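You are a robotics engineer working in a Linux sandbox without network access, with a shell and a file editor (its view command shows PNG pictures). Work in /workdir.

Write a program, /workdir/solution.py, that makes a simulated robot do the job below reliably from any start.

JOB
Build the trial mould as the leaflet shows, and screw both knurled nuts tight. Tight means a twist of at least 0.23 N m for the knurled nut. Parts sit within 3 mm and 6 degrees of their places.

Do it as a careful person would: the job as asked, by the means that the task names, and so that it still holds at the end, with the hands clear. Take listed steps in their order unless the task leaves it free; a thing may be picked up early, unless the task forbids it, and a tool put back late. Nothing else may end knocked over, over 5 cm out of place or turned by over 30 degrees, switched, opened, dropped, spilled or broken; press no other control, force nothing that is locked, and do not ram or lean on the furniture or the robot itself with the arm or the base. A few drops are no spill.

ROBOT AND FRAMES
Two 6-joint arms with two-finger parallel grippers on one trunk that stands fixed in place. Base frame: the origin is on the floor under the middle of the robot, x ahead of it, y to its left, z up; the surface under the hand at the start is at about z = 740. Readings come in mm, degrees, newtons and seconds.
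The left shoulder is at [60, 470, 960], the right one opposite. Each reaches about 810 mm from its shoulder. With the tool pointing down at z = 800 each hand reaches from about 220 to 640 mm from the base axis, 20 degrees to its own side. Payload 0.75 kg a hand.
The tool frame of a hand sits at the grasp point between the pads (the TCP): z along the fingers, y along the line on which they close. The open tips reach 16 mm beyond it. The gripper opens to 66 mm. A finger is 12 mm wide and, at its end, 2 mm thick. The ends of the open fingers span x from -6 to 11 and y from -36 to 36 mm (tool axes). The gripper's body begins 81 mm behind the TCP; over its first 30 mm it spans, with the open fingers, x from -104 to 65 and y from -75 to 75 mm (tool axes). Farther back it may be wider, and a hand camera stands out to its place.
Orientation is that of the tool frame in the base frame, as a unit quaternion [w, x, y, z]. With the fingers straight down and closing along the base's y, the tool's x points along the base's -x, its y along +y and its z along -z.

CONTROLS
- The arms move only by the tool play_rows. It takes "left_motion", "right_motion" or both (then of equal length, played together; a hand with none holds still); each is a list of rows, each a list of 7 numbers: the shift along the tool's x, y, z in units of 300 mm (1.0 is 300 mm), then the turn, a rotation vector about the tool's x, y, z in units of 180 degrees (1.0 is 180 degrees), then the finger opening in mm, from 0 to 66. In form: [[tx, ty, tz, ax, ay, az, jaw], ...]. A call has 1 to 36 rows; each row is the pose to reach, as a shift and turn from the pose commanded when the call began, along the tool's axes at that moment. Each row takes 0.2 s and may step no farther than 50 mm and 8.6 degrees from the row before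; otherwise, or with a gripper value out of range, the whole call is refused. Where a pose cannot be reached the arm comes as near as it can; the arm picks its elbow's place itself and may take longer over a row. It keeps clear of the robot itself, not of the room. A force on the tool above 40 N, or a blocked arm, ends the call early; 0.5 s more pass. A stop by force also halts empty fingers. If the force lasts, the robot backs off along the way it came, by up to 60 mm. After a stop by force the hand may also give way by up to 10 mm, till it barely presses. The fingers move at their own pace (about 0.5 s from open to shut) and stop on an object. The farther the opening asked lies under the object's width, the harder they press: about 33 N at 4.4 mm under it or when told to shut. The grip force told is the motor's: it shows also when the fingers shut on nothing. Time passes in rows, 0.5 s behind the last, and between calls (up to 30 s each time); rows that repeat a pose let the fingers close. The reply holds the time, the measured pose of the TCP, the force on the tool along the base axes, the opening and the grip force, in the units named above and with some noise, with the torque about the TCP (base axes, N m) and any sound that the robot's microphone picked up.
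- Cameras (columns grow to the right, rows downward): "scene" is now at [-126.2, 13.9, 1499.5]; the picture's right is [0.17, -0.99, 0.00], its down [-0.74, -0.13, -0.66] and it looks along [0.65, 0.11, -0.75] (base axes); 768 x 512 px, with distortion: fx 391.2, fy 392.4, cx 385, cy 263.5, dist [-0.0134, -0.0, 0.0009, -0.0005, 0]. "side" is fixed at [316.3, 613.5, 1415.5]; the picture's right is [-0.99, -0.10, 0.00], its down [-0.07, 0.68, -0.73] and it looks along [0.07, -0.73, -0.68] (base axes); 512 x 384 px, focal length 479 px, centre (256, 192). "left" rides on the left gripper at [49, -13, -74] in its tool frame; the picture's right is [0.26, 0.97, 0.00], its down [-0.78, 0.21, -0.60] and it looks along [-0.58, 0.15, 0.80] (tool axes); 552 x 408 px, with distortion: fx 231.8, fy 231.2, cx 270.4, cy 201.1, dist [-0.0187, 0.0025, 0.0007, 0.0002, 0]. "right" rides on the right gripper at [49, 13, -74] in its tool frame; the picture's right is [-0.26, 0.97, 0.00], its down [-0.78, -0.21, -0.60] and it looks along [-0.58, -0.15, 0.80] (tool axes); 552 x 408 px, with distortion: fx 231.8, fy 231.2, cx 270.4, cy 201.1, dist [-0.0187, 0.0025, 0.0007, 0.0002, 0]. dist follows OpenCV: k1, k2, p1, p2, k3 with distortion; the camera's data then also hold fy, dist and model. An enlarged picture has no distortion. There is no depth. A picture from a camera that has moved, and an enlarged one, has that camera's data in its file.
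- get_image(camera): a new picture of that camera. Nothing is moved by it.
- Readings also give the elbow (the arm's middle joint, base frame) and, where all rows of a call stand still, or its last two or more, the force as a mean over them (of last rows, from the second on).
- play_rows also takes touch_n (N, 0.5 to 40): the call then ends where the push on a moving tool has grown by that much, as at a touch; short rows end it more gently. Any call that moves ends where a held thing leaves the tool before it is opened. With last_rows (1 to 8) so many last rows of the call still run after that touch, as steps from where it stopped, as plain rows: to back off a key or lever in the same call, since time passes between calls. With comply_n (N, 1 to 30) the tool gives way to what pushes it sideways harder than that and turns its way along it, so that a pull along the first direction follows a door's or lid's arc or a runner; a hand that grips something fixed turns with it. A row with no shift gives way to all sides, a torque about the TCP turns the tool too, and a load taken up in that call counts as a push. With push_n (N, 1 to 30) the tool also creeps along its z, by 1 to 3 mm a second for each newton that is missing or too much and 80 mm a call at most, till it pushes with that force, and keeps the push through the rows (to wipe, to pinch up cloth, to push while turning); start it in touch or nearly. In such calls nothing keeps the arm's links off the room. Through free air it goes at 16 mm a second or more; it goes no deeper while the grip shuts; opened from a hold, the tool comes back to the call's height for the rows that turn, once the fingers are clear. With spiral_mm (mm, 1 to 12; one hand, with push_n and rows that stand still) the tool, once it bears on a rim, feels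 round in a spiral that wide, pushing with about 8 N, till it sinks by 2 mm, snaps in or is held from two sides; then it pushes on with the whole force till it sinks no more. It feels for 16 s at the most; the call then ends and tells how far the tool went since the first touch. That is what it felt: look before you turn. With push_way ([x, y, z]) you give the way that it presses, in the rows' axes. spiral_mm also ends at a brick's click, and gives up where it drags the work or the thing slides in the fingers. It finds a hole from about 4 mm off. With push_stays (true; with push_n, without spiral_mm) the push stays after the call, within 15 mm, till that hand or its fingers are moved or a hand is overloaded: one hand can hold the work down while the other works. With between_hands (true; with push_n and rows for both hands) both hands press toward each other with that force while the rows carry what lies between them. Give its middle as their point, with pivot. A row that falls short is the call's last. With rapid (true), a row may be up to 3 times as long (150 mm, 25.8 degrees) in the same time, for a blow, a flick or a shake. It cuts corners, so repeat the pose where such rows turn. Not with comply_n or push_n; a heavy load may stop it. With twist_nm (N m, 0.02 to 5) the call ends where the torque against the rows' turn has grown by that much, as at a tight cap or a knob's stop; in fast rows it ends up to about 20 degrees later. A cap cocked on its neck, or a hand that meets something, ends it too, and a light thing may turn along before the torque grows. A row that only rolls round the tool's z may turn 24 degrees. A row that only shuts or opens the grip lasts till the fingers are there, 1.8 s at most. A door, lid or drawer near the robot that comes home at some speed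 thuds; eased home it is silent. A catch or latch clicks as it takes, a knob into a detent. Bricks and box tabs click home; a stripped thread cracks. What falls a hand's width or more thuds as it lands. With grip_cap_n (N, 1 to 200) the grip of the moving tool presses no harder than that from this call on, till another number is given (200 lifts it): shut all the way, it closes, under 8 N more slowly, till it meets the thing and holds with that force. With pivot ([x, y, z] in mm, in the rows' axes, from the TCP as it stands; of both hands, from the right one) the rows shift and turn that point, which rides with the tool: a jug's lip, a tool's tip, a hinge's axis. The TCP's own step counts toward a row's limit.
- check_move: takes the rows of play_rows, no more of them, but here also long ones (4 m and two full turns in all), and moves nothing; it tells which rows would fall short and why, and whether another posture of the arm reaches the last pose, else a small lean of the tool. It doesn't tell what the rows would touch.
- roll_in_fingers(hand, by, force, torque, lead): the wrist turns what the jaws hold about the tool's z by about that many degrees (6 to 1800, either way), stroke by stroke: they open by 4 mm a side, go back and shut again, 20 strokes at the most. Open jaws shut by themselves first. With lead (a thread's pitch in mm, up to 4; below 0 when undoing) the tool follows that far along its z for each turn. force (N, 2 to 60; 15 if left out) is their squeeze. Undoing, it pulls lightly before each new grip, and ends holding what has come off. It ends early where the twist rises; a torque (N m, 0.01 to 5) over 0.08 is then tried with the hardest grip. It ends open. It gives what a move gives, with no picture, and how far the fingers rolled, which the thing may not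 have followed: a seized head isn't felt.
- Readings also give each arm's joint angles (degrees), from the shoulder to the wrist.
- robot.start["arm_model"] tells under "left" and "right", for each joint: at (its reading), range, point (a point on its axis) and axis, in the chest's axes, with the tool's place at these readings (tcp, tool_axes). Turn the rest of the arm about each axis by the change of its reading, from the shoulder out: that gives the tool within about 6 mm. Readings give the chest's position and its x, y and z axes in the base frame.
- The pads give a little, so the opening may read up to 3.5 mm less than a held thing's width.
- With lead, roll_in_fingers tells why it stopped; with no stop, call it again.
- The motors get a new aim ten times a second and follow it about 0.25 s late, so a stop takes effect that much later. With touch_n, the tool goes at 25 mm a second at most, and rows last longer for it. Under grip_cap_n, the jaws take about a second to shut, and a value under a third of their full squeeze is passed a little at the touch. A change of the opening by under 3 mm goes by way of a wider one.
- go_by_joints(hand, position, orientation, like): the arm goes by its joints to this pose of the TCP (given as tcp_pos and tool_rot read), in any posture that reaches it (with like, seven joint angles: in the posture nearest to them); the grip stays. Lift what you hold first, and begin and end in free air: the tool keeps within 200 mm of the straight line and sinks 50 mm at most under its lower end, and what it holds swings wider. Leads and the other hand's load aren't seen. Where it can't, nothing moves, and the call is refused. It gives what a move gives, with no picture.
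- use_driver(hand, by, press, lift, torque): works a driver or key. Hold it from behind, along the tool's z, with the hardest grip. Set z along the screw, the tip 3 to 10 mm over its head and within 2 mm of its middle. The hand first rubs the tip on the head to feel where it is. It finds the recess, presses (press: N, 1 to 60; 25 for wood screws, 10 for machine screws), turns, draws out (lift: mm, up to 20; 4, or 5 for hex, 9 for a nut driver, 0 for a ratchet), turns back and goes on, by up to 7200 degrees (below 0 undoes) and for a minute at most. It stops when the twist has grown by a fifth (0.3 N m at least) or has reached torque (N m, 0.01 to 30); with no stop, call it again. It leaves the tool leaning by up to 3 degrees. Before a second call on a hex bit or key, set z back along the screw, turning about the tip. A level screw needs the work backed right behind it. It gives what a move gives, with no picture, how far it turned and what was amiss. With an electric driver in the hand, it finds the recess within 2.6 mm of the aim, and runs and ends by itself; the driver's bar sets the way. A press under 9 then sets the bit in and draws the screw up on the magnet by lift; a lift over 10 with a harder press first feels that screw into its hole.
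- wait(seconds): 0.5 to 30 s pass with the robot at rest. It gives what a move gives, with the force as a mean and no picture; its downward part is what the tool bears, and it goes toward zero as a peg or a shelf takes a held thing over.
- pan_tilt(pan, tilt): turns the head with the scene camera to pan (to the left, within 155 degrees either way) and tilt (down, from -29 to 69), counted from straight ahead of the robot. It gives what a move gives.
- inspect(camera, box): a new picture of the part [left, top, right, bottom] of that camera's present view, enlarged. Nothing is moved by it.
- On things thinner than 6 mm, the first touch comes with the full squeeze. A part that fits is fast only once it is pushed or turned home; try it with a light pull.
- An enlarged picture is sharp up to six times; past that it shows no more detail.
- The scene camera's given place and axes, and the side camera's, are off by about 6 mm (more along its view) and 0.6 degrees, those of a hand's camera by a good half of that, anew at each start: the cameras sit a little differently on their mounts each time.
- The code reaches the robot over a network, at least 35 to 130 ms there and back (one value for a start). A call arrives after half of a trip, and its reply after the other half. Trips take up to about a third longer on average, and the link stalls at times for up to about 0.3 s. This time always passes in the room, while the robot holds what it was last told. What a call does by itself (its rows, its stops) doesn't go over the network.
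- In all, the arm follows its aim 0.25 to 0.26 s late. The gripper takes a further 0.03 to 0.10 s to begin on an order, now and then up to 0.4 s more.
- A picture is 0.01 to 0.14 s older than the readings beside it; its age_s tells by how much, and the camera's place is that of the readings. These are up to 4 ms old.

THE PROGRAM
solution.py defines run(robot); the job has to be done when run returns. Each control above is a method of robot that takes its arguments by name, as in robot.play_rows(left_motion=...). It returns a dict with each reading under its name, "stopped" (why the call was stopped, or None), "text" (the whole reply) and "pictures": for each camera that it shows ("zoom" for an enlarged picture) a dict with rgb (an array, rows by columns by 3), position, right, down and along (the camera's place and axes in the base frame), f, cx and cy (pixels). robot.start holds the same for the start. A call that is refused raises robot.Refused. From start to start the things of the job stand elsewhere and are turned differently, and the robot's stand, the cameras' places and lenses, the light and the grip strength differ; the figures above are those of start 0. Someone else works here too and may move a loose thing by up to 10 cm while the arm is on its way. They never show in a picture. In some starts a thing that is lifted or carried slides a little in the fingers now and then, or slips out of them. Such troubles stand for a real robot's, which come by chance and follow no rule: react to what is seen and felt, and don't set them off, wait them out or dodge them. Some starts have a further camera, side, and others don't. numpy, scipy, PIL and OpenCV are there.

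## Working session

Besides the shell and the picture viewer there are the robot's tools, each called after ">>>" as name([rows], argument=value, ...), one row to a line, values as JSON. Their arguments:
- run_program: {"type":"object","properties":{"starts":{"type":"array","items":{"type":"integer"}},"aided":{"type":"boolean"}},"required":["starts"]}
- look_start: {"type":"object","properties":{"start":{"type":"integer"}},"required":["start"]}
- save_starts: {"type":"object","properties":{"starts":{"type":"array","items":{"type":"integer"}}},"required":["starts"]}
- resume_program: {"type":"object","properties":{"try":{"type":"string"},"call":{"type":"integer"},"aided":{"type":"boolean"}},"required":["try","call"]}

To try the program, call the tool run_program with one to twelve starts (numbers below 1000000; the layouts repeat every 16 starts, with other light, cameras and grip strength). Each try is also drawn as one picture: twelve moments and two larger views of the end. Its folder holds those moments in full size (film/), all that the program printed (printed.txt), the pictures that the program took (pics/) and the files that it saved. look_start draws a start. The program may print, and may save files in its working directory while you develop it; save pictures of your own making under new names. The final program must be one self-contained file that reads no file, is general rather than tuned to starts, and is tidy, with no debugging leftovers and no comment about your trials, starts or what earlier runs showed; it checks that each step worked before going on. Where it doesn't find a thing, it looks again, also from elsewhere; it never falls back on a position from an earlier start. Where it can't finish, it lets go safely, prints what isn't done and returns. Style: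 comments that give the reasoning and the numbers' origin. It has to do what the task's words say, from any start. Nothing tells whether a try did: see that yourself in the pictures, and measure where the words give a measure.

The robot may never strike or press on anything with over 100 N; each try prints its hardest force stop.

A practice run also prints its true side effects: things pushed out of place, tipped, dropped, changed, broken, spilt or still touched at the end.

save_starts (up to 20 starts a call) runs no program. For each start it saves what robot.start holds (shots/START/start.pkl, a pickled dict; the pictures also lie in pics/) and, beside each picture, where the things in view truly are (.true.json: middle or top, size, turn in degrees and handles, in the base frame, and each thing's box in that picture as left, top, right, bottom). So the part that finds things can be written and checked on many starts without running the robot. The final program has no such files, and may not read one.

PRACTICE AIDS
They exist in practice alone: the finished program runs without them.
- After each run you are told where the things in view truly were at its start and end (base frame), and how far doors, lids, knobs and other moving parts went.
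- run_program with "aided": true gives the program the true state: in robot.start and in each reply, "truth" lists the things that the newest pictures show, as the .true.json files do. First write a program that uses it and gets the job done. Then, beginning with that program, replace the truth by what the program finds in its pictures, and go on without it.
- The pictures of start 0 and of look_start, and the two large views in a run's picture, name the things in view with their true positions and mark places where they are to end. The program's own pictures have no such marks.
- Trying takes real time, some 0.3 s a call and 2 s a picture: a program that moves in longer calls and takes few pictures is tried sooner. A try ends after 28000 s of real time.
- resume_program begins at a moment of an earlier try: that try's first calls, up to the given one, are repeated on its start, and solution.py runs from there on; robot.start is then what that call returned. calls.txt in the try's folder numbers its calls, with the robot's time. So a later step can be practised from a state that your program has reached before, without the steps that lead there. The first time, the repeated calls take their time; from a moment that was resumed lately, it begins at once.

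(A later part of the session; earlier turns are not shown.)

```bash
cd /workdir; cat src/60_plan.py
```

```text
# --------------------------------------------------------------------------
# Planning grips, places on the table, and the base's way into reach
# --------------------------------------------------------------------------

# How a part may be held: the lines along which the fingers may close, its width
# there, and the fingertips' height over its underside. The first of each kind keeps
# the fingers clear of the mould when the part is home. ENDS is for one that lies.
# A rough grip may come out narrower by its slack, and may be set so many mm aside.
Grip = collections.namedtuple("Grip", "lines width height slack aside", defaults=[0, 0])
LONG, ACROSS, ENDS = (np.array([axis, -axis]) for axis in np.eye(3))
ROUND = circle(0, 0, 1, 0, 36)
GRIPS = {
    "ejector": [Grip(ACROSS, 50, 3), Grip(LONG, 47, 45)],
    "spring": [Grip(ROUND, 14.2, 10), Grip(ENDS, 19, 5.5)],
    "riser": [Grip(ACROSS, 56, 19), Grip(LONG, 26, 19), Grip(ENDS, 32, 12)],
    "core": [Grip(ACROSS, 56, 3)],
    "insert": [Grip(ACROSS, 30, 13), Grip(LONG, 26, 10), Grip(ENDS, 19.5, 6)],
    "cavity": [Grip(ACROSS, 56, 3)],
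    "bush": [Grip(ROUND, 24, 17.5), Grip(ENDS, 26, 9)],
    "sprue": [Grip(ROUND, 24, 18.5), Grip(ENDS, 30, 11)],
    "ring": [Grip(ROUND, 50, 2)],
    "nut": [Grip(ROUND, 27.6, 8), Grip(ENDS, 16.6, 4.3)],
}
PLAY = 10                   # mm that the fingers open wider than the part
TILTS = (0, 12, -12, 24, -24, 35, -35, 44, -44)     # beyond these the palm meets the table
UPRIGHT_REACH = 548         # from the shoulder, with the tool upright over the pillars

# A way to do something, with the loose parts that have to go first. Costs are
# counted so that setting a small part aside is 2.
Hold = collections.namedtuple("Hold", "tool grip in_way cost")
Shift = collections.namedtuple("Shift", "arm hold pose in_way cost")
Tow = collections.namedtuple("Tow", "arm hitch poses in_way cost")


def rough_grips(part):
    """For a part that lies slantwise to every grip in reach: about its middle, from
    any side. It turns till it is flat between the pads, or wedges as it is."""
    width = 2 * norm((apply(part.pose, part.shape.corners) - part.middle)[:, :2]).max()
    return [Grip(ROUND @ part.pose[:3, :3], width, part.shape.middle[2] - 4, width / 2, aside)
            for aside in (0, 4, -4) if width + PLAY <= 66]


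def bother(parts):
    """The cost of setting parts aside. There is little room for large ones, and
    none is to be moved to and fro for ever."""
    return sum(max(2, part.shape.radius / 14) * max(1, part.set_aside) ** 2 for part in parts)


def marks(parts, mm):
    """A map with one bit for each part, set within mm of it."""
    return sum((footprint([part], mm).astype(np.int32) << k for k, part in enumerate(parts)),
               np.zeros(MAP_SIZE, np.int32))


def marked(parts, bits):
    return [part for k, part in enumerate(parts) if bits >> k & 1]


def strain(arm, T):
    """The cost of a nearly straight arm, a tilted tool and a rolled wrist."""
    return (max(0, stretch(arm.shoulder, T) - 545) / 25 + ((180 - lean_of(T)) / 30) ** 1.5
            + (inverse(arm.shoulder, T)[5] / 200) ** 2)


class Planner:
    """Finds ways to grip and move one part. Pinned parts have to stay, and
    the bodies given as mould stand in for the mould as it is now. In a cramped
    spot, all tilts are tried, higher grips too, and the palm may come closer."""

    def __init__(self, bench, part, pinned=(), mould=None, cramped=False):
        self.bench, self.part, self.cramped = bench, part, cramped
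        self.movable = [p for p in bench.loose if p not in (part, *pinned, *bench.stuck)]
        self.staying = [p for p in bench.parts if p is not part and p not in self.movable]
        if mould is not None:
            self.staying = [p for p in self.staying if p not in bench.mould] + mould
        self.relief = Relief(bench.foreign, self.staying)

    def hindrance(self, arm, T, points):
        """What it costs to have the gripper at T, and the loose parts in its way.
        From 5 mm of clearance on, the arm's scatter matters little."""
        if not (arm.reaches(T) and arm.reaches(raised(T, 40))):
            return np.inf, []
        points = apply(T, points)
        cost = {8: 0, 5: 0.3, 3: 1.2, 1.5: 3, 0: np.inf}[self.relief.clearance(points)]
        if self.cramped and (depth := self.relief.depth(points, 1.5)) <= 4:
            cost = min(cost, 4 + max(depth, 0))
        low = points[points[:, 2] < TABLE + 70]
        gaps = {p: p.distance(low) for p in self.movable if norm(p.middle - T[:3, 3]) < 250}
        cost += sum(max(0, 8 - mm) / 6 for mm in gaps.values())
        return cost + strain(arm, T), [p for p, mm in gaps.items() if mm < 3.5]

    def hold(self, arm, grips, tilt=0, pose=None):
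        """The best way for an arm to grip the part at this tilt, or None."""
        askew = pose is None and self.part.askew
        best, pose = Hold(None, None, [], np.inf), self.part.pose if pose is None else pose
        bottom = apply(pose, self.part.shape.corners)[:, 2].min()
        for rank, grip in enumerate(grips):
            points, tips = gripper_skin(grip.width + PLAY), apply(pose, (0, 0, grip.height))
            if lean_of(pose) > 30:
                # Tilted pads reach 6 mm below their middle, which is to lie on the part.
                tips = apply(pose, (0, 0, min(grip.height + 4, self.part.shape.high[2] - 5)))
                tips[2] = max(tips[2] - 6, bottom + 2.5)
            for x, y, z in grip.lines @ pose[:3, :3].T:
                # The tool leans with a part that is askew, by as much as the play allows.
                if abs(z) > (0.45 if askew else 0.1):
                    continue
                across = unit((y, -x, 0))
                T = tool_at(tips + grip.aside * across, np.degrees(np.arctan2(-x, y)), tilt)
                T = nudged(T, np.r_[0, 0, 0, askew * np.arcsin(z) * across], tips)
                cost, in_way = self.hindrance(arm, T, points)
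                # A quarter turn that is left to make outweighs an awkward move.
                cost += (bother(in_way) + 0.4 * rank + 5 * bool(grip.slack)
                         + lean_of(self.rest_for(pose, T, grip)) / 10)
                if cost < best.cost:
                    best = Hold(T, grip, in_way, cost)
        return best if best.grip else None

    def rest_for(self, pose, T, grip):
        """The attitude nearest to upright in which the part can be set down after
        a grip at T. Tilting the tool from one limit to the other is a quarter turn."""
        back = -pose[:3, :3].T @ T[:3, 2]
        steep = np.cos(np.radians(91 - max(TILTS)))
        if back[2] > steep and not grip.slack:
            return np.eye(4)
        # Held roughly, by its ends, or too steeply while upside down, it stays as it lies.
        if grip.slack or norm(back[:2]) < steep or abs(T[:3, 1] @ pose[:3, 2]) > 0.9:
            return resting(self.part.shape, pose[:3, :3])
        return resting(self.part.shape, rot(np.pi / 2 * unit(np.cross(back, (0, 0, 1)))))

    def places(self, keep_out, wish):
        """Places on the table as rows of cost, x, y, yaw and the marks of the
        parts in the way. Room around counts, and so does the wish for x and y."""
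        shape, period = self.part.shape, KINDS[self.part.kind].period
        allowed = self.bench.free & ~footprint(self.staying) & ~keep_out
        least, room = room_in(allowed), room_in(allowed & ~footprint(self.movable))
        others = marks(self.movable, 9)
        xy = np.argwhere(least[::10, ::10] > shape.high[:2].min() + 6) * 10 + MAP_CORNER
        under = shape.points[::24] * (1, 1, 0)
        found = []
        for yaw in np.arange(0, max(period, 1), 15):
            at = cells(xy[:, None] + (np.vstack([under, under / 3]) @ turn(2, yaw).T)[:, :2])
            met = np.bitwise_or.reduce(others[at], 1)
            cost = ((28 - np.minimum(room[at].min(1), 28)) / 10 + wish(xy)
                    + norm(xy - self.part.place[:2]) / 400
                    + sum(bother([p]) * (met >> k & 1) for k, p in enumerate(self.movable)))
            found.append(np.c_[cost, xy, np.full(len(xy), yaw), met][least[at].min(1) > 6])
        return np.vstack(found)

    def shift(self, arms, keep_out, far_cost):
        """The best way to set the part down elsewhere, or None. It keeps its tilt
        to the fingers, so the hold has to suit both places. The first arm is to
        take it up later; a place beyond that one's reach costs far_cost."""
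        def beyond(xy):
            first, second = (arm.distance(xy) > UPRIGHT_REACH + 10 for arm in arms)
            return first * (far_cost + 2 * second)

        @functools.lru_cache(None)
        def next_grip(x, y, yaw):
            near = [arm for arm in arms if arm.distance((x, y)) <= UPRIGHT_REACH + 10]
            if not near:
                return 0
            hold = later.hold(near[0], GRIPS[self.part.kind][:1], 0, upright(x, y, TABLE, yaw))
            return min(hold.cost, 20) / 2 if hold and hold.cost < 2.5 + bother(hold.in_way) else 15

        def next_turn(pose):
            holds = (later.hold(arm, GRIPS[self.part.kind], s * max(TILTS), pose)
                     for arm in arms for s in BOTH)
            return min([20] + [hold.cost for hold in holds if hold])

        later = Planner(self.bench, self.part, mould=[self.bench.finished])
        best = Shift(None, None, None, [], np.inf)
        period = KINDS[self.part.kind].period
        turns = np.arange(0, 360, period or 30)
        places = self.places(keep_out, beyond)
        costs, x, y, yaw, met = np.repeat(places, len(turns), 0).T
        yaw = yaw + np.tile(turns, len(places))
        # With the camera underneath, the palm meets the table only at 53 degrees.
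        tilts, grips = TILTS + (50, -50) * int(self.part.fallen), GRIPS[self.part.kind]
        if self.cramped:
            tilts = range(-52, 53, 2)
            grips = grips + [grip._replace(height=grip.height + 3.5) for grip in grips]
            grips += rough_grips(self.part)
        for tilt, arm in itertools.product(tilts, arms):
            hold = self.hold(arm, grips, tilt)
            if hold is None:
                continue
            rest = self.rest_for(self.part.pose, hold.tool, hold.grip)
            tool = rest @ inv(self.part.pose) @ hold.tool
            points = gripper_skin(hold.grip.width + PLAY)
            wrist = apply(tool, (0, 0, -HAND))
            reach = np.hypot(arm.distance(riding(np.c_[x, y, np.radians(yaw)], [wrist])[:, 0]),
                             TABLE + wrist[2] - arm.shoulder[2])
            bound = (costs + hold.cost + np.maximum(0, reach - 545) / 25
                     + (abs(tilt) / 30) ** 1.5 + lean_of(rest) / 36)
            order = np.argsort(bound)
            order = order[reach[order] < arm.STRETCH]
            # The most promising places may all lie in one awkward corner.
            for i in np.r_[order[:120], order[120::(len(order) // 200) | 1]]:
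                if bound[i] > best.cost - 0.1:
                    break
                pose = upright(x[i], y[i], TABLE, yaw[i])
                cost, near = self.hindrance(arm, pose @ tool, points)
                in_way = hold.in_way + marked(self.movable, int(met[i]))
                near = [p for p in near if p not in in_way]
                cost += costs[i] + hold.cost + bother(near)
                if cost < best.cost and lean_of(rest) > 30:
                    cost += next_turn(pose @ rest)
                elif cost < best.cost:
                    cost += next_grip(x[i], y[i], yaw[i] % period if period else 0)
                if cost < best.cost:
                    best = Shift(arm, hold, pose @ rest, in_way + near, cost)
        return best if best.arm else None

    def tow(self, arm, points, reach):
        """The cheapest way, of two straight stretches, to pull a plate by the near
        one of its pillars, holes or pockets till these points of it are in reach."""
        part, step, steps, margin = self.part, 8, np.arange(40), 12
        hitch = min((s * (EJECTOR_PIN if part.kind == "core" else PILLAR) for s in BOTH),
                    key=lambda x: arm.distance(apply(part.pose, (x, 0, 0))))
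        first, length, second = np.array(list(itertools.product(
            range(-90, 91, 15), range(0, 20, 3), range(-135, 136, 15)))).T[..., None]
        heading = np.radians(yaw_of(part.pose) + 180 * (hitch < 0)
                             + np.where(steps < length, first, second))
        states = trailer(part, hitch, step * np.dstack([np.cos(heading), np.sin(heading)]))
        there = arm.distance(riding(states, points)).max(-1) <= reach
        last = there.argmax(1)
        # Pushed rather than pulled, a plate would swing round unforeseeably.
        pushed = np.cos(heading - states[..., 2]) * np.sign(hitch) < -0.1
        pushed &= steps <= last[:, None]
        # Where the plate stands now there is room, however close its neighbours are.
        elsewhere = ~footprint([part], 5)
        staying = [p for p in self.staying if not {p, part} <= set(self.bench.mould)]
        barred = grown(~self.bench.free | footprint(staying), margin) & elsewhere
        others = marks(self.movable, margin + 3) * elsewhere
        outline = part.shape.points[part.shape.points[:, 2] == 0][::20]
        best = Tow(None, hitch, [], [], np.inf)
        for i in np.flatnonzero(there.any(1) & ~pushed.any(1)):
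            way = states[i, :last[i] + 1]
            at = cells(riding(way, outline))
            in_way = marked(self.movable, np.bitwise_or.reduce(others[at], None))
            cost = (bother(in_way) + len(way) * step / 50
                    + abs(np.degrees(way[-1, 2]) - yaw_of(part.pose)) / 30)
            if cost < best.cost and not barred[at].any():
                best = Tow(arm, hitch, [upright(x, y, TABLE, np.degrees(yaw)) for x, y, yaw in way],
                           in_way, cost)
        return best if best.arm else None


def trailer(part, hitch, moves):
    """Where a plate goes when its point at x = hitch is moved by these steps
    (ways x steps x 2): its x, y and yaw in radians after each. Friction spread
    evenly under it resists a turn as if it acted at 0.53 of the half diagonal."""
    c = 0.53 * norm(part.shape.high[:2])
    at = apply(part.pose, (hitch, 0, 0))[:2] + np.cumsum(moves, 1)
    yaw, yaws = np.full(len(moves), np.radians(yaw_of(part.pose))), []
    for dx, dy in moves.transpose(1, 2, 0):
        yaw = yaw + hitch * (np.cos(yaw) * dy - np.sin(yaw) * dx) / (hitch ** 2 + c ** 2)
        yaws.append(yaw)
    yaws = np.array(yaws).T
    return np.dstack([at - hitch * np.dstack([np.cos(yaws), np.sin(yaws)]), yaws])


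def riding(states, points):
    """Points (x, y) of a plate at each of its states (x, y, yaw)."""
    c, s = np.cos(states[..., 2:]), np.sin(states[..., 2:])
    x, y = np.asarray(points, float)[:, :2].T
    return np.stack([states[..., :1] + c * x - s * y, states[..., 1:2] + s * x + c * y], -1)
```

```bash
cd /workdir; cat src/70_hands.py
```

```text
# --------------------------------------------------------------------------
# Handling the parts
# --------------------------------------------------------------------------

class Hands(Eyes):
    """Picks parts up, sets them down, pulls plates and fits parts."""

    def __init__(self, robot):
        super().__init__(robot)
        self.tight = []     # the steps whose nuts have been felt to be tight

    def park(self, arm):
        if norm(arm.read[:3, 3] - arm.parking[:3, 3]) > 60:
            self.travel(arm, arm.parking)

    def travel(self, arm, goal):
        """Across by the joints, 12 mm past and 20 mm over what is in the way. A part
        is carried no higher than that, so that it doesn't get far if it slips."""
        if goal is not arm.parking:
            self.park(next(other for other in self.arms if other is not arm))
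        relief, points, start = self.bench.relief([arm.held]), arm.skin()[::2], arm.tool
        heights = np.array([start[2, 3], goal[2, 3]])
        # An empty hand goes over all loose parts, as they may have been moved.
        levels = heights.min() if arm.held else np.maximum(heights, TABLE + TALLEST + TIP + 12)
        a, b = map(raised, (start, goal), levels - heights)
        ends = [inverse(arm.shoulder, T) for T in (a, b)]
        n = int(max(norm(gap(a, b)[:3]) / 12, np.abs(ends[1] - ends[0]).max() / 6)) + 2
        way = [forward(arm.shoulder, q) for q in np.linspace(*ends, n)]
        rises = np.array([max(0, relief.depth(apply(T, points), 12) + 8) for T in way])
        rises[[0, -1]] = np.maximum(rises[[0, -1]], heights - levels)
        # The arm cuts corners, so each rise has a ramp that ends three steps early.
        apart = np.abs(np.arange(n) - np.arange(n)[:, None])
        way = list(map(raised, way, (rises - 18 * np.maximum(apart - 3, 0)).max(1)))
        path = arm.line(start, way[0], 20)
        if not arm.in_step:
            arm.follow(path)
            arm.resync()
            path = []
        across = [arm.joints(T) for T in way[:0:-2 if arm.held else -3]][::-1]
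        arm.follow(path + across + arm.line(way[-1], goal, 20))

    def inspect_from(self, arm, T):
        """Goes to a pose and looks. Parts that should show and don't are forgotten."""
        if not arm.calibration.samples:
            # Before its first look a hand may be 15 mm and 6 degrees off.
            first = tool_at(np.array([400, 130 * arm.side, TABLE + 160]), -45 * arm.side, 0)
            self.travel(arm, first)
            self.look(arm)
        self.travel(arm, T)
        shown = self.look(arm)
        for part, (share, count) in shown.items():
            if share < self.GONE and count >= 40 and part in self.bench.loose:
                self.forget(part)
        return shown

    def hover_over(self, arm, part, T):
        """Goes to where the camera sees a part well, over the pose T, and looks."""
        low, known = max(25, part.top + 12 + TIP - T[2, 3]), len(self.bench.parts)
        high = self.bench.relief().depth(apply(T, arm.skin()), 8) + 5
        # Beside something tall it keeps high at first; tilted, it may then look past the part.
        for rise in [*np.arange(high, low, -30), low]:
            share, count = self.inspect_from(arm, raised(T, rise)).get(part, (0, 0))
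            if count > 0.5 * len(Trace(arm.view, part, [])) and arm.view.inside(
                    arm.view.project(part.middle), 20):
                break
        if part.strayed and self.lies_otherwise(part, arm.view, arm.in_view):
            if part not in self.bench.parts:
                self.bench.parts.append(part)
            raise Trouble(f"the {part.name} lies another way than it seemed to")
        seen = share >= (self.SEEN_ASKEW if part.askew else self.SEEN)
        if not seen and part in self.bench.loose:
            self.forget(part)
        if not seen or len(self.bench.parts) < known:
            raise Trouble(f"not where it was: {', '.join(self.bench.lacking) or part.name}")

    def grip(self, arm, part, hold):
        """Looks at a part, comes down on it and shuts the fingers."""
        in_part = inv(part.pose) @ hold.tool
        arm.jaw = min(66.0, hold.grip.width + PLAY)
        self.hover_over(arm, part, hold.tool)
        T = part.pose @ in_part
        above = raised(T, np.clip(part.top + TIP + 4 - T[2, 3], 8, 25))
        arm.settle(above, 1.5)
        arm.descend(T, 4)
        if abs(arm.tool[2, 3] - T[2, 3]) > 1.2:
            arm.descend(T, 4)
        if arm.tool[2, 3] - T[2, 3] > 3:
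            raise Trouble(f"the fingers didn't get down beside the {part.name}")
        tool = arm.tool
        arm.shut_on(part.name, hold.grip.width, hold.grip.slack)
        return tool

    def pick(self, arm, part, hold):
        planned = inv(hold.tool) @ part.pose
        tool = self.grip(arm, part, hold)
        arm.held, arm.grip = part, planned
        if part.on_table:
            arm.taken_from = part.pose
        arm.grip[[0, 2], 3] = (inv(tool) @ part.pose)[[0, 2], 3]
        arm.take_load(WEIGHTS[part.kind])
        arm.move(raised(arm.tool, 25), 6, learn=0.8)

    def let_go(self, arm):
        arm.set_jaw(arm.width + PLAY)
        arm.held = None

    def set_down(self, arm, pose):
        """Puts the held part on the table."""
        part = arm.held
        self.travel(arm, raised(pose, 20) @ inv(arm.grip))
        # It may have slid in the fingers on the way.
        self.look(arm)
        arm.move(raised(pose, 12) @ inv(arm.grip), 4)
        arm.descend(raised(pose, 4) @ inv(arm.grip), 4)
        arm.take_load(0)
        arm.descend(raised(pose, -1.5) @ inv(arm.grip), 2.5, learn=0)
        miss = gap(pose, arm.tool @ arm.grip)
        self.let_go(arm)
        part.pose = nudged(pose, miss * (1, 1, 0, 0, 0, 1), pose[:3, 3])
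        part.doubt, part.askew = 2.0, False
        arm.move(raised(arm.tool, 30), 8, learn=0)

    def carry(self, part, shift):
        shift.arm.taken_from, unsure = shift.pose, shift.hold.grip.slack or part.askew
        self.pick(shift.arm, part, shift.hold)
        self.set_down(shift.arm, shift.pose)
        if unsure:
            # It may have turned in the fingers, so it is to be found anew.
            self.bench.parts.remove(part)

    def towing_hold(self, part, tow):
        """The tool's pose, in a plate's frame, for pulling it."""
        arm, relief, base = tow.arm, self.bench.relief([part]), part.kind == "base"
        own, points = Relief(self.bench.foreign * 0, [part]), gripper_skin(30 if base else 1)
        hitch, best = apply(part.pose, (tow.hitch, 0, 0)), (np.inf, None)
        way = unit(apply(tow.poses[-1], (tow.hitch, 0, 0)) - hitch)
        # The shut fingers go 7 mm into a hole before they wedge.
        heights = (26, 40, 55) if base else (part.shape.high[2] - 7,)
        for height, tilt, yaw in itertools.product(heights, TILTS, range(0, 360, 10)):
            # A pillar creeps along the pads, so it is best pulled square to them,
            # and held 8 mm farther from the tips than other things.
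            T = tool_at(hitch + (0, 0, height), yaw, tilt) @ upright(0, 0, 8 * base)
            poses = [pose @ inv(part.pose) @ T for pose in [part.pose] + tow.poses[::-3]]
            cost = strain(arm, T) + base * (height / 25 + 2 * (1 - abs(way @ T[:3, 1])))
            if (cost < best[0] and all(map(arm.reaches, poses + [raised(T, 90)]))
                    and not (base and own.depth(apply(T, points), 3) > 0)
                    and all(relief.depth(apply(P, points), 8) <= 0 for P in poses)):
                best = cost, inv(part.pose) @ T
        if best[1] is None:
            raise Trouble(f"there is no way to take hold of the {part.name}")
        return best[1]

    def tow(self, part, tow):
        """Pulls a plate along, with a look and a fresh hold every 80 mm."""
        arm, in_part = tow.arm, self.towing_hold(part, tow)
        pull = self.pull_by_pillar if part.kind == "base" else self.pull_by_hole
        arm.jaw = 30.0
        self.hover_over(arm, part, part.pose @ in_part)
        arm.settle(raised(part.pose @ in_part, 20), 2)
        for poses in np.array_split(tow.poses, (len(tow.poses) + 9) // 10):
            pull(arm, part, in_part, list(poses[1::2]) + [poses[-1]] * 2)
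            self.look(arm)
        arm.move(raised(arm.tool, 100 if part.kind == "base" else 30), 12, learn=0)
        part.doubt = max(part.doubt, 2)
        self.look(arm)

    def drag(self, arm, part, in_part, T, learn):
        """Moves the tool, and notes where the plate has followed it to."""
        arm.move(T, 5, learn)
        end = arm.tool @ inv(in_part)
        self.bench.move(part, upright(end[0, 3], end[1, 3], TABLE, yaw_of(end)), 10)

    def pull_by_pillar(self, arm, part, in_part, poses):
        arm.move(part.pose @ in_part, 6)
        arm.shut_on("pillar", 9.8)
        # Pressed down, the base would only drag the more.
        in_part = raised(in_part, gap(part.pose @ in_part, arm.tool)[2])
        # The drag of some 13 N holds the soft arm back, and is learnt as sag.
        arm.take_load(1)
        for pose in poses:
            self.drag(arm, part, in_part, pose @ in_part, 0.8)
        arm.take_load(0)
        arm.relax()
        arm.set_jaw(30)

    def pull_by_hole(self, arm, part, in_part, poses):
        """With the shut fingers in the hole, aimed 5 mm too low to keep them there."""
        arm.jaw = 1.0
        arm.settle(raised(part.pose @ in_part, 12), 1.5)
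        arm.descend(raised(part.pose @ in_part, -3), 3, learn=0)
        if arm.tool[2, 3] - (part.pose @ in_part)[2, 3] > 4.5:
            raise Trouble(f"the fingers didn't get into the {part.name}'s hole")
        for pose in poses[:-1]:
            self.drag(arm, part, in_part, raised(pose @ in_part, -5), 0)
        arm.relax()
        arm.move(raised(arm.tool, 30), 5, learn=0)

    def sink(self, arm, seat, short):
        """Lowers the held part onto its pins, till it is so many mm short of its
        seat; with none, till it is felt to rest there.

        The arm yields about 0.7 N a millimetre, so steps of 9 mm press no harder
        than 7 N. A part that stalls on a chamfer is stirred in. One on a flat rim
        doesn't slide, so it is set down anew, ever farther from the middle.
        """
        def left():
            return (arm.tool @ arm.grip)[2, 3] - seat[2, 3] - short

        misses, rim = 0, np.inf
        while True:
            before = left()
            step = min(9, before + (4 if short == 0 else 0))
            arm.descend(raised(arm.tool, -step), 2.5, learn=0)
            if before - left() < 0.5 * step and left() > 1.8:
                misses, rim = (misses + 1, rim) if left() > rim - 2.5 else (0, left())
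                if misses > 24:
                    raise Trouble(f"the {arm.held.name} stuck {left():.1f} mm short")
                if misses % 6 == 1:
                    # Perhaps it has only slid in the fingers, and is home.
                    self.look(arm)
                    rim = left()
                if misses and left() > 1.8:
                    # A sunflower's pattern covers a disc evenly at any count.
                    x, y, _ = turn(2, 137.5 * misses) @ (0.45 * np.sqrt(misses - 1), 0, 0)
                    spot = seat @ upright(x, y, rim + short, 0.4 * np.sin(misses))
                    arm.peck(spot @ inv(arm.grip), 4, 5)
                if left() > max(rim - 2.5, 1.8):
                    arm.stir(5, 4)
            elif left() <= 1.8:
                return

    def screw(self, arm, step):
        """Turns the nut that rests on its thread down and tight, stroke by stroke.

        It has 7.6 mm to go at 1.25 mm a turn, which makes eight strokes. A light
        grip walks off the knurl, so each stroke has the full squeeze.
        """
        width, idle, twists = GRIPS["nut"][0].width, [], []
        for stroke in range(14):
            # The tips keep 4 mm over the ring; the nut draws them down bit by bit.
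            T = frame(turn(2, yaw_of(arm.tool) + 180) @ DOWN,
                      self.bench.seat(step)[:3, 3] + (0, 0, TIP + 4))
            if stroke == 0 or norm(gap(arm.tool, T)[:3]) > 2:
                arm.settle(T, 1.0)
            arm.roll(-150 - arm.q[5])
            # At first it sits far up the fingers, which stand 2 mm wider there.
            arm.shut_on("knurled nut", width, 2)
            if arm.roll(290, twist_nm=0.15):
                idle.append(arm.twist)
                arm.relax()
            else:
                twists.append(self.tighten(arm, np.median(idle or [0.15])))
            # Opened under load, as easing the wrist first might turn the nut back.
            arm.set_jaw(width + PLAY)
            # A weak grip slips on the knurl at 0.28 N m; three grips get the most out of it.
            if max(twists, default=0) > (TIGHT if len(twists) < 3 else JUST_TIGHT):
                self.tight.append(step)
                return
        raise Trouble("a knurled nut turns without getting tight")

    def tighten(self, arm, idle):
        """Turns on in small steps till the nut is TIGHT, and returns the highest
        twist, less the idle one that is the joint's friction. It rises by only
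        0.008 N m a degree and a reading scatters by 0.04, so four are averaged."""
        twists, most = [0, 0, 0], 0
        while arm.q[5] < 165 and len(twists) < 50 and most <= TIGHT:
            arm.roll(1.5)
            twists.append(arm.twist - idle)
            most = max(most, np.mean(twists[-4:]))
        return most

    def fit(self, arm, step):
        """Brings the held part over its seat, threads it on and lets it go there."""
        part, bench = arm.held, self.bench

        def tool_for(height, flip):
            return bench.seat(step) @ upright(0, 0, height, flip) @ inv(arm.grip)

        # A round part is held with the fingers across the mould, like the others.
        if not KINDS[part.kind].period:
            arm.grip = arm.grip @ upright(0, 0, 0, yaw_of(inv(arm.grip) @ frame(DOWN)))
        flip = min((0, 180), key=lambda flip: abs(inverse(arm.shoulder, tool_for(0, flip))[5]))
        top = TABLE + PILLAR_TOP - bench.seat(step)[2, 3]
        over = tool_for(top + 14, flip)
        if part.shape.radius > 60:
            # A plate hides the mould from the camera, so that is looked at from the side.
            self.inspect_from(arm, min((over @ upright(0, s * 62, 0) for s in BOTH),
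                                       key=lambda T: stretch(arm.shoulder, T)))
            arm.move(over)
            self.look(arm)
        else:
            self.inspect_from(arm, over)
        if top > step.entry + 10:
            arm.settle(tool_for(max(step.entry, top - 30) + 6, flip), 1.5)
            self.look(arm)
        for _ in range(3):
            arm.settle(tool_for(step.entry + 4, flip), 0.7)
            self.look(arm)
            if norm(gap(arm.tool, tool_for(0, flip))[:2]) < 0.9:
                break
        home = tool_for(0, flip)
        # Where the hand can't follow it all the way, the part is let go at least
        # 8 mm down its pins, and slides home by itself.
        short = bench.relief([part]).depth(apply(home, gripper_skin(arm.width + PLAY)), 1.5)
        short = min(short + 1.5, step.entry - 8) if short > 2 else 0
        self.sink(arm, home @ arm.grip, 8 if part.kind == "nut" else short)
        arm.take_load(0)
        arm.relax()
        self.let_go(arm)
        self.leave_seated(arm, part)

    def leave_seated(self, arm, part):
        """Screws a nut down, lifts the open hand off, and sees that the part is home.
        Till then its place counts as unknown, so any trouble leads to a new look."""
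        self.bench.parts.remove(part)
        self.bench.stuck.clear()
        self.bench.mould[0].doubt = 1.0
        if part.kind == "nut":
            self.screw(arm, self.bench.step)
        arm.move(raised(arm.tool, 35), 8, learn=0)
        if not self.check_seat(arm, 0):
            raise Trouble(f"the {part.name} isn't seen on its seat")

    def check_seat(self, arm, least):
        """Looks whether the leaflet's next part is home, and notes it if it is
        there or on its way there."""
        bench = self.bench
        self.look(arm)
        evidence, part = self.height_on_pins(arm.view, arm.in_view)
        if evidence < least:
            return False
        bench.parts.append(part)
        seat = bench.seat(bench.step)
        # A round part's height shows less well, but it can only stall 14 mm short or more.
        if (part.place[2] - seat[2, 3] > (3 if KINDS[part.kind].period else 7)
                or part.kind == "nut" and bench.step not in self.tight):
            return False
        part.pose, part.doubt = seat, 0.7
        bench.mould.append(part)
        return True
```

```bash
cd /workdir; cat src/80_job.py src/65_eyes.py
```

```text
# --------------------------------------------------------------------------
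# The job
# --------------------------------------------------------------------------

class Job(Hands):
    """Decides what goes where, and in which order.

    The base stands where neither arm can hold its tool upright, which fitting
    and screwing need. So one arm, the builder, first pulls the base towards
    itself, and parts beyond its reach are brought to it as they are needed.
    """

    builder = reach = None      # the arm, and how near to it the far pillar is to come
    fitting = False             # whether a part is on its way to the mould

    def set_aside(self, part, keep_out, far_cost=1.5, pinned=()):
        """Sets a part down outside keep_out, or else moves one thing that
        hinders that. far_cost is for a place beyond the builder's reach."""
        keep_out = keep_out | footprint(self.bench.mould, 10)
        planner = Planner(self.bench, part, pinned)
        arms = sorted(self.arms, key=lambda arm: arm is not self.builder)
        shift = (planner.shift(arms, keep_out, far_cost)
                 or Planner(self.bench, part, pinned, cramped=True).shift(arms, keep_out, far_cost))
        if shift is None and part.kind in ("core", "cavity"):
            # Too far to be gripped: pulled till a tilt of 24 degrees will do.
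            arm = min(self.arms, key=lambda arm: arm.distance(part.place))
            tow = planner.tow(arm, [(0, 0)], min(UPRIGHT_REACH + 35, arm.distance(part.place) - 20))
            if tow:
                return self.tow_or_make_way(part, tow, pinned)
        if shift is None or shift.in_way and len(pinned) > 3:
            if part in self.bench.stuck:
                if part.strayed:
                    self.forget(part)
                raise Trouble(f"there is no way to move the {part.name}")
            return self.bench.stuck.append(part)
        if shift.in_way:
            keep_out = keep_out | footprint([part, Body(part.shape, shift.pose)], 16)
            return self.set_aside(shift.in_way[0], keep_out, pinned=(*pinned, part))
        part.set_aside += bool(pinned)
        return self.carry(part, shift)

    def tow_or_make_way(self, part, tow, pinned=()):
        if not tow.in_way:
            return self.tow(part, tow)
        way = footprint([Body(part.shape, pose) for pose in [part.pose] + tow.poses], 12)
        return self.set_aside(max(tow.in_way, key=lambda p: p.shape.radius), way,
                              pinned=(*pinned, part))

    def can_grip(self, part, mould):
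        planner = Planner(self.bench, part, mould=mould)
        holds = (planner.hold(arm, GRIPS[part.kind], tilt) for tilt in TILTS for arm in self.arms)
        return any(hold and hold.cost < 4 + bother(hold.in_way) for hold in holds)

    def base_tow(self, arm, reach):
        """A way to pull the base, with the parts that the mould would then shut
        in counted as in the way. Those that can't be had at all cost much."""
        tow = Planner(self.bench, self.bench.mould[0]).tow(arm, PILLARS, reach)
        if tow is None:
            return None
        finished = Body(FINISHED, tow.poses[-1])
        shut_in = [p for p in self.bench.loose
                   if norm(p.place - finished.place) < 220 and p not in tow.in_way
                   and not self.can_grip(p, [finished]) and self.can_grip(p, [])]
        early = [p for p in shut_in if self.can_grip(p, self.bench.mould)]
        beyond = sum(arm.distance(p.place) > UPRIGHT_REACH for p in self.bench.loose)
        return tow._replace(in_way=tow.in_way + early, cost=tow.cost + beyond + bother(early)
                            + 30 * (len(shut_in) - len(early)))

    def base_in_reach(self):
        """Whether the builder reaches both pillars; if not, takes a step to that end."""
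        base = self.bench.mould[0]
        pillars = apply(base.pose, PILLARS)
        if self.builder and self.builder.distance(pillars).max() < self.reach + 14:
            self.bench.finished = Body(FINISHED, base.pose)
            return True
        ways = [(self.builder, self.reach)] if self.builder else itertools.product(
            self.arms, UPRIGHT_REACH - np.array([6, 30, 55]))
        tows = [(tow, reach) for arm, reach in ways for tow in [self.base_tow(arm, reach)] if tow]
        if not tows:
            raise Trouble("there is no way to pull the base within reach")
        tow, self.reach = min(tows, key=lambda pair: pair[0].cost)
        self.builder, self.bench.finished = tow.arm, Body(FINISHED, tow.poses[-1])
        self.tow_or_make_way(base, tow)
        return False

    def fitting_hold(self, part):
        """The builder's hold for fitting a part; if it has none, takes a step to that end."""
        hold = Planner(self.bench, part).hold(self.builder, GRIPS[part.kind][:1])
        if part.fallen or part.askew or hold is None or hold.cost - bother(hold.in_way) > 2.9:
            self.set_aside(part, footprint([]), far_cost=12)
        elif hold.in_way:
            self.set_aside(hold.in_way[0], footprint([part], 20), pinned=(part,))
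        else:
            return hold
        return None

    def advance(self):
        """Makes one move towards the leaflet's next step."""
        if self.bench.step_lacks:
            raise Trouble(f"not to be found: {', '.join(self.bench.lacking)}")
        if not self.base_in_reach():
            return
        # What is askew may lie on the mould, or on a part that is needed sooner.
        if askew := [p for p in self.bench.loose if p.askew and p not in self.bench.stuck]:
            self.set_aside(max(askew, key=lambda p: p.top), footprint([]), far_cost=12)
            return
        arm, step = self.builder, self.bench.step
        part = min((p for p in self.bench.loose if p.kind == step.kind),
                   key=lambda p: (p.on_table, p in self.bench.stuck, arm.distance(p.place)))
        if part.kind == "nut" and norm(part.place - self.bench.seat(step)[:3, 3]) < 10:
            # It may have taken its thread, so it mustn't be lifted.
            self.fitting = True
            self.look_at_seat()
            self.leave_seated(arm, part)
        elif hold := self.fitting_hold(part):
            self.pick(arm, part, hold)
            self.fitting = True
            self.fit(arm, step)
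        self.fitting = False

    def look_at_seat(self, yaw=0):
        seat = self.bench.seat(self.bench.step)
        self.builder.jaw = 38.0
        self.inspect_from(self.builder, tool_at(np.r_[seat[:2, 3], TABLE + PILLAR_TOP + 18],
                                                wrap(yaw_of(seat), 180) + yaw, 0))

    def clear_hands(self):
        """Puts back what a hand still holds, lets go, and parks both arms."""
        for arm in self.arms:
            if arm.held and arm.squeezes and arm.width > arm.jaw + 4:
                self.set_down(arm, arm.taken_from)
            elif arm.held:
                self.bench.parts.remove(arm.held)
            arm.take_load(0)
            if not arm.in_step:
                arm.lose_step()         # guessed anew, without the load's sag
            if arm.held or arm.squeezes:
                self.let_go(arm)
        for arm in sorted(self.arms, key=lambda arm: -arm.read[0, 3]):
            self.park(arm)

    def search(self, kinds):
        """Looks for lacking parts of these kinds with the hands' cameras. From this
        height they show a pixel to the millimetre, and these stations cover the
        bench between them."""
        stations = (300, 90, -50), (400, 170, 0), (280, 170, 0), (480, 200, 0)
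        for (x, y, yaw), arm in itertools.product(stations, self.arms):
            if set(kinds) & set(self.bench.lacking):
                arm.jaw = 66.0
                self.inspect_from(arm, tool_at(np.array([x, y * arm.side, TABLE + 150]),
                                               yaw * arm.side, 0))
                view = Overview(arm.picture, arm.view.pose, gripper(arm.tool, 66)[:2])
                self.find_lacking(view, self.SURE, self.LIKELY)

    def begin(self):
        for arm in self.arms:
            arm.follow(np.linspace(arm.q, inverse(arm.shoulder, arm.parking), 8)[1:])
            arm.resync()
        view = self.first_overview()
        self.bench.chart(view)
        if self.bench.lacking:
            self.search(KINDS)
            self.bench.chart(view)
        self.begun = True

    def survey(self):
        """Finds out anew where everything is, with the head and then from above."""
        bench = self.bench
        self.clear_hands()
        view = self.overview()
        self.check_parts(view)
        self.find_lacking(view, self.SURE)
        for yaw in (0, 40, -40):
            if self.fitting and bench.step and bench.step.kind in bench.lacking:
                self.look_at_seat(yaw)
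                self.fitting = not self.check_seat(self.builder, self.SEATED)
        self.find_lacking(view, self.FOUND, self.LIKELY)
        if bench.step_lacks:
            self.search([bench.step.kind if bench.mould else "base"])
        self.find_lacking(view, self.FOUND, self.FOUND)
        if bench.step_lacks:
            self.mirages.clear()

    def build(self):
        """Goes on till the leaflet is through, or one of its steps has met with eight
        troubles. Eight moves for each step would mean going round in circles."""
        troubles, surveyed = collections.Counter(), []
        for _ in range(8 * len(STEPS)):
            try:
                if not self.begun:
                    self.begin()
                if surveyed != self.bench.lacking or self.bench.step_lacks:
                    self.survey()
                    surveyed = self.bench.lacking
                if self.bench.step is None:
                    return
                self.advance()
            except Trouble as trouble:
                print(f"Looking again: {trouble}.")
                troubles[self.bench.step] += 1
                surveyed = None
                if troubles[self.bench.step] == 8:
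                    return

    def finish(self):
        for _ in range(3):
            try:
                self.clear_hands()
                break
            except Trouble as trouble:
                print(f"While clearing the hands: {trouble}.")
        left = [KINDS[step.kind].name for step in STEPS[max(0, len(self.bench.mould) - 1):]]
        print(f"Not fitted: {', '.join(left)}." if left else "The mould is built, its nuts tight.")


def run(robot):
    job = Job(robot)
    try:
        job.build()
    except Exception as error:      # whatever it was, the hands still have to let go safely
        print(f"Stopped by {error!r}.")
    job.finish()


# --------------------------------------------------------------------------
# Looking
# --------------------------------------------------------------------------

class Eyes:
    """Keeps the map of the bench and the arms' calibrations up to date."""

    FOUND, SURE = 0.4, 0.6  # true parts have merits of 0.45 to 0.9, other things up to 0.55
    LIKELY = 0.52           # and askew, other things have up to 0.5
    GONE = 0.2              # bare table agrees with a part's edges by some 0.1
    SEEN = 0.35             # and the hands' cameras show over half of their edges
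    SEEN_ASKEW = 0.48       # askew, a shape can be turned till it borrows that many
    SEATED = 10             # the evidence that an empty seat's many edges give at most

    def __init__(self, robot):
        self.robot, self.bench = robot, Bench()
        self.arms = [Arm(robot, hand) for hand in ("left", "right")]
        self.head = None    # the head's camera, once it looks at the bench
        self.mirages = []   # parts that a hand's camera didn't find at their places
        self.begun = False

    def enlarged(self, points):
        """The head's picture of the region around these points."""
        uv = self.head.project(points)
        middle, size = (uv.min(0) + uv.max(0)) / 2, np.ptp(uv, axis=0)
        half = max(size[0] / 3, size[1] / 2) * np.array([1.5, 1])
        box = [int(v) for v in np.r_[middle - half, middle + half]]
        return self.robot.inspect(camera="scene", box=box)["pictures"]["zoom"]

    def overview(self):
        """Two enlargements cover all that the arms reach on the bench."""
        halves = [self.enlarged([(x, s * y, z) for x, z in ((230, 740), (720, 790), (660, 860))
                                 for y in (-45, 470)]) for s in BOTH]
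        return Overview(joined(*halves), self.head.pose)

    def forget(self, part):
        self.bench.parts.remove(part)
        self.mirages.append(part)

    def find_lacking(self, view, least, least_askew=None):
        """Adds the lacking parts that an overview shows with at least this merit,
        or askew with that one. Till the work has begun, none can have fallen."""
        bench = self.bench

        def best(kind, known):
            rests = rests_of(kind) if self.begun else [np.eye(4)]
            merit, part = view.find(kind, known, rests, bench.vacant)
            if self.begun and least_askew and merit < self.SURE and kind != "base":
                other = view.find_askew(kind, known, bench.relief(), bench.vacant)
                if other[0] > max(merit, least_askew):
                    return other[1]
            return part if merit > least else None

        for kind in bench.lacking:
            passed = []
            while (part := best(kind, bench.parts + passed)) and len(passed) < 4:
                if all(m.kind != kind or norm(m.middle - part.middle) > 4 for m in self.mirages):
                    part.doubt = 3.0 if part.askew else 2.0
                    part.strayed = self.begun and kind != "base"
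                    bench.parts.append(part)
                    break
                passed.append(part)
        bench.mould = bench.mould or bench.of_kind("base")

    def first_overview(self):
        """Finds the parts as they stand at the start, and returns the view."""
        self.robot.pan_tilt(pan=0, tilt=50)
        picture = self.robot.get_image(camera="scene")["pictures"]["scene"]
        self.head = Lens(picture, told_pose(picture))
        view, parts = self.overview(), self.bench.parts
        self.find_lacking(view, self.FOUND)
        if not parts:
            raise Trouble("no part is to be seen")
        # The parts' sizes and heights show how the camera really stands.
        camera = Free([view], view.eye, np.array([6, 6, 8, 0.5, 0.5, 0.5]))
        for _ in range(2):
            frees = [camera] + [p.sliding(15) for p in parts]
            fine_fit([(view, p) for p in parts], frees, parts, 1)
        for part in parts:
            part.doubt = 1.0
        self.head.pose = view.pose
        return view

    def refit(self, view, group, doubts):
        """Slides parts, as one, to where an overview shows them, searching within
        each of these doubts in turn. Returns how well they agree with it."""
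        for doubt in doubts:
            slide = group[0].sliding(doubt)
            slide.members = group
            coarse_fit([Trace(view, p, self.bench.parts) for p in group], slide, 1,
                       1500 if doubt < 10 else 6000)
        fine_fit([(view, p) for p in group], [slide], self.bench.parts, 1)
        group[0].doubt = 1.0
        return agreement([view], group, self.bench.parts)

    def check_parts(self, view):
        """Forgets the parts that an overview shows to be gone."""
        bench = self.bench
        for part in bench.mould[:1] + [p for p in bench.parts if p not in bench.mould]:
            group = bench.mould if part in bench.mould else [part]
            share, count = self.refit(view, group, [max(part.doubt, 1.5)])
            if share < self.SEEN and len(group) > 1:
                # A half-built mould looks like no part, so it is sought as a whole.
                self.refit(view, group, (50, 10, 2))
            elif share < self.SEEN and count > 0.5 * len(Trace(view, part, [])):
                # One that is mostly hidden is left to the hands' cameras.
                bench.parts.remove(part)
        bench.mould = [part for part in bench.mould if part in bench.parts]

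    def evidence(self, view, bodies, others):
        """An edge speaks for bodies being where they are if it agrees by over SEEN."""
        share, count = agreement([view], bodies, others)
        return (share - self.SEEN) * count

    def height_on_pins(self, view, others):
        """The next part as it is seen on or over its seat, and by how much the
        mould shows better with it than without."""
        step, mould, best = self.bench.step, self.bench.mould, (-np.inf, None)
        seat, without = self.bench.seat(step), self.evidence(view, mould, others)
        for height in np.arange(0, step.entry + 4, 4):
            part = Part(step.kind, raised(seat, height))
            free = Free([part], part.middle, np.array([0.7, 0.7, 2.5, 1, 1, 1]))
            fine_fit([(view, part)], [free], others, 1.5)
            # Sunk into its seat, it would only borrow the edges of a pocket.
            if part.place[2] > seat[2, 3] - 3:
                gain = self.evidence(view, mould + [part], others + [part]) - without
                best = max(best, (gain, part), key=lambda b: b[0])
        return best

    def lies_otherwise(self, part, view, others):
        """Tries a part's other attitudes on a close view, and takes a clearly better one."""
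        others = [body for body in others if body is not part]

        def evidence(rival):
            return self.evidence(view, [rival], others) * (ASKEW if rival.askew else 1)

        rivals = [rival for rest in rests_of(part.kind)
                  for rival in best_near(view, part.kind, part.middle, rest, others)]
        rivals += best_askew(view, part.kind, part.middle, others, self.bench.relief([part]))
        best = max(rivals, key=evidence, default=part)
        alike = best.pose[:3, 2] @ part.pose[:3, 2]
        if (1, 180) not in FALLS[part.kind]:
            alike = abs(alike)          # it is the same either way up
        if (alike > 0.99 and norm(best.middle - part.middle) < 3
                or evidence(best) < max(10, 1.1 * evidence(part))):
            return False
        part.pose, part.askew = best.pose, best.askew
        return True

    def fit_mount(self, arm, picture):
        """How a hand's camera really sits on it, from the fingers' edges."""
        view = View(picture, arm.mount)
        fingers = [Body(OUTLINES[s], upright(0, s * arm.width / 2, 0)) for s in BOTH]
        camera = Free([view], view.eye, np.array([3.5, 3.5, 3.5, 0.3, 0.3, 0.3]))
        coarse_fit([Trace(view, finger, []) for finger in fingers], camera, 1, 1000)
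        fine_fit([(view, finger) for finger in fingers], [camera], [])
        arm.mount, arm.mount_fitted = view.pose, True

    def fit_held(self, arm, view, tool, fingers):
        """Where the held part sits in the fingers. They centre it and square it
        to their pads, but it can slide and turn between them."""
        part, best = arm.held, -1
        # A slide is the exception, so it has to show better by 0.06.
        for slide, handicap in ((1.5, 0), (5, 0.06)):
            part.pose = tool @ arm.grip
            free = Free([part], apply(tool, (PAD_X, 0, TIP - 4)),
                        np.array([slide, 0.3, slide, 0.5, 1.7 * slide, 0.5]), tool[:3, :3])
            coarse_fit([Trace(view, part, fingers)], free, 1, 1000)
            fine_fit([(view, part)], [free], fingers, 0.8)
            share = agreement([view], [part], fingers)[0] - handicap
            if share > best:
                best, pose = share, part.pose
        part.pose, arm.grip = pose, inv(tool) @ pose

    def look(self, arm):
        """Finds the hand's true pose, and the parts', from a picture of its
        camera. Returns how well each part in view agrees with the picture."""
        picture = self.robot.get_image(camera=arm.hand)["pictures"][arm.hand]
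        if not arm.mount_fitted:
            self.fit_mount(arm, picture)
        offset, spread = arm.calibration.offset(arm.read)
        tool = nudged(arm.read, offset, arm.read[:3, 3])
        view = View(picture, tool @ arm.mount)
        riding = gripper(tool, arm.width)[:2]
        if arm.held:
            self.fit_held(arm, view, tool, riding)
            riding.append(arm.held)
        parts = [p for p in self.bench.parts if p is not arm.held]
        everything, mould = parts + riding, self.bench.mould
        traces = {p: t for p in parts for t in [Trace(view, p, everything)] if len(t) >= 12}

        hand = Free([view] + riding, tool[:3, 3], spread)
        groups = [[p] for p in traces if p not in mould] + [mould] * any(p in traces for p in mould)
        coarse_fit([traces[p] for group in groups if group[0].doubt < 2.5
                    for p in group if p in traces], hand, 1, 1500)
        slides, shown = [], {}
        for group in groups:
            slide = group[0].sliding()
            slide.members = group
            if group[0].doubt >= 1.5:
                coarse_fit([traces[p] for p in group if p in traces], slide, 1, 1000)
            slides.append(slide)
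        # Fitted parts have a little play on their pins.
        plays = [p.sliding() for p in mould[1:] if p in traces]
        left = fine_fit([(view, p) for p in traces], [hand] + slides + plays, everything)
        for k, slide in enumerate(slides + plays, 1):
            part = slide.members[0]
            share = np.sqrt(np.diag(left)[6 * k:6 * k + 2].max())
            part.doubt = max(0.4, part.doubt * share)
        for part in traces:
            shown[part] = agreement([view], [part], everything)
        arm.calibration.add(arm.read, view.pose @ inv(arm.mount),
                            hand.basis @ left[:6, :6] @ hand.basis.T)
        arm.picture, arm.view, arm.in_view = picture, view, everything
        return shown
```

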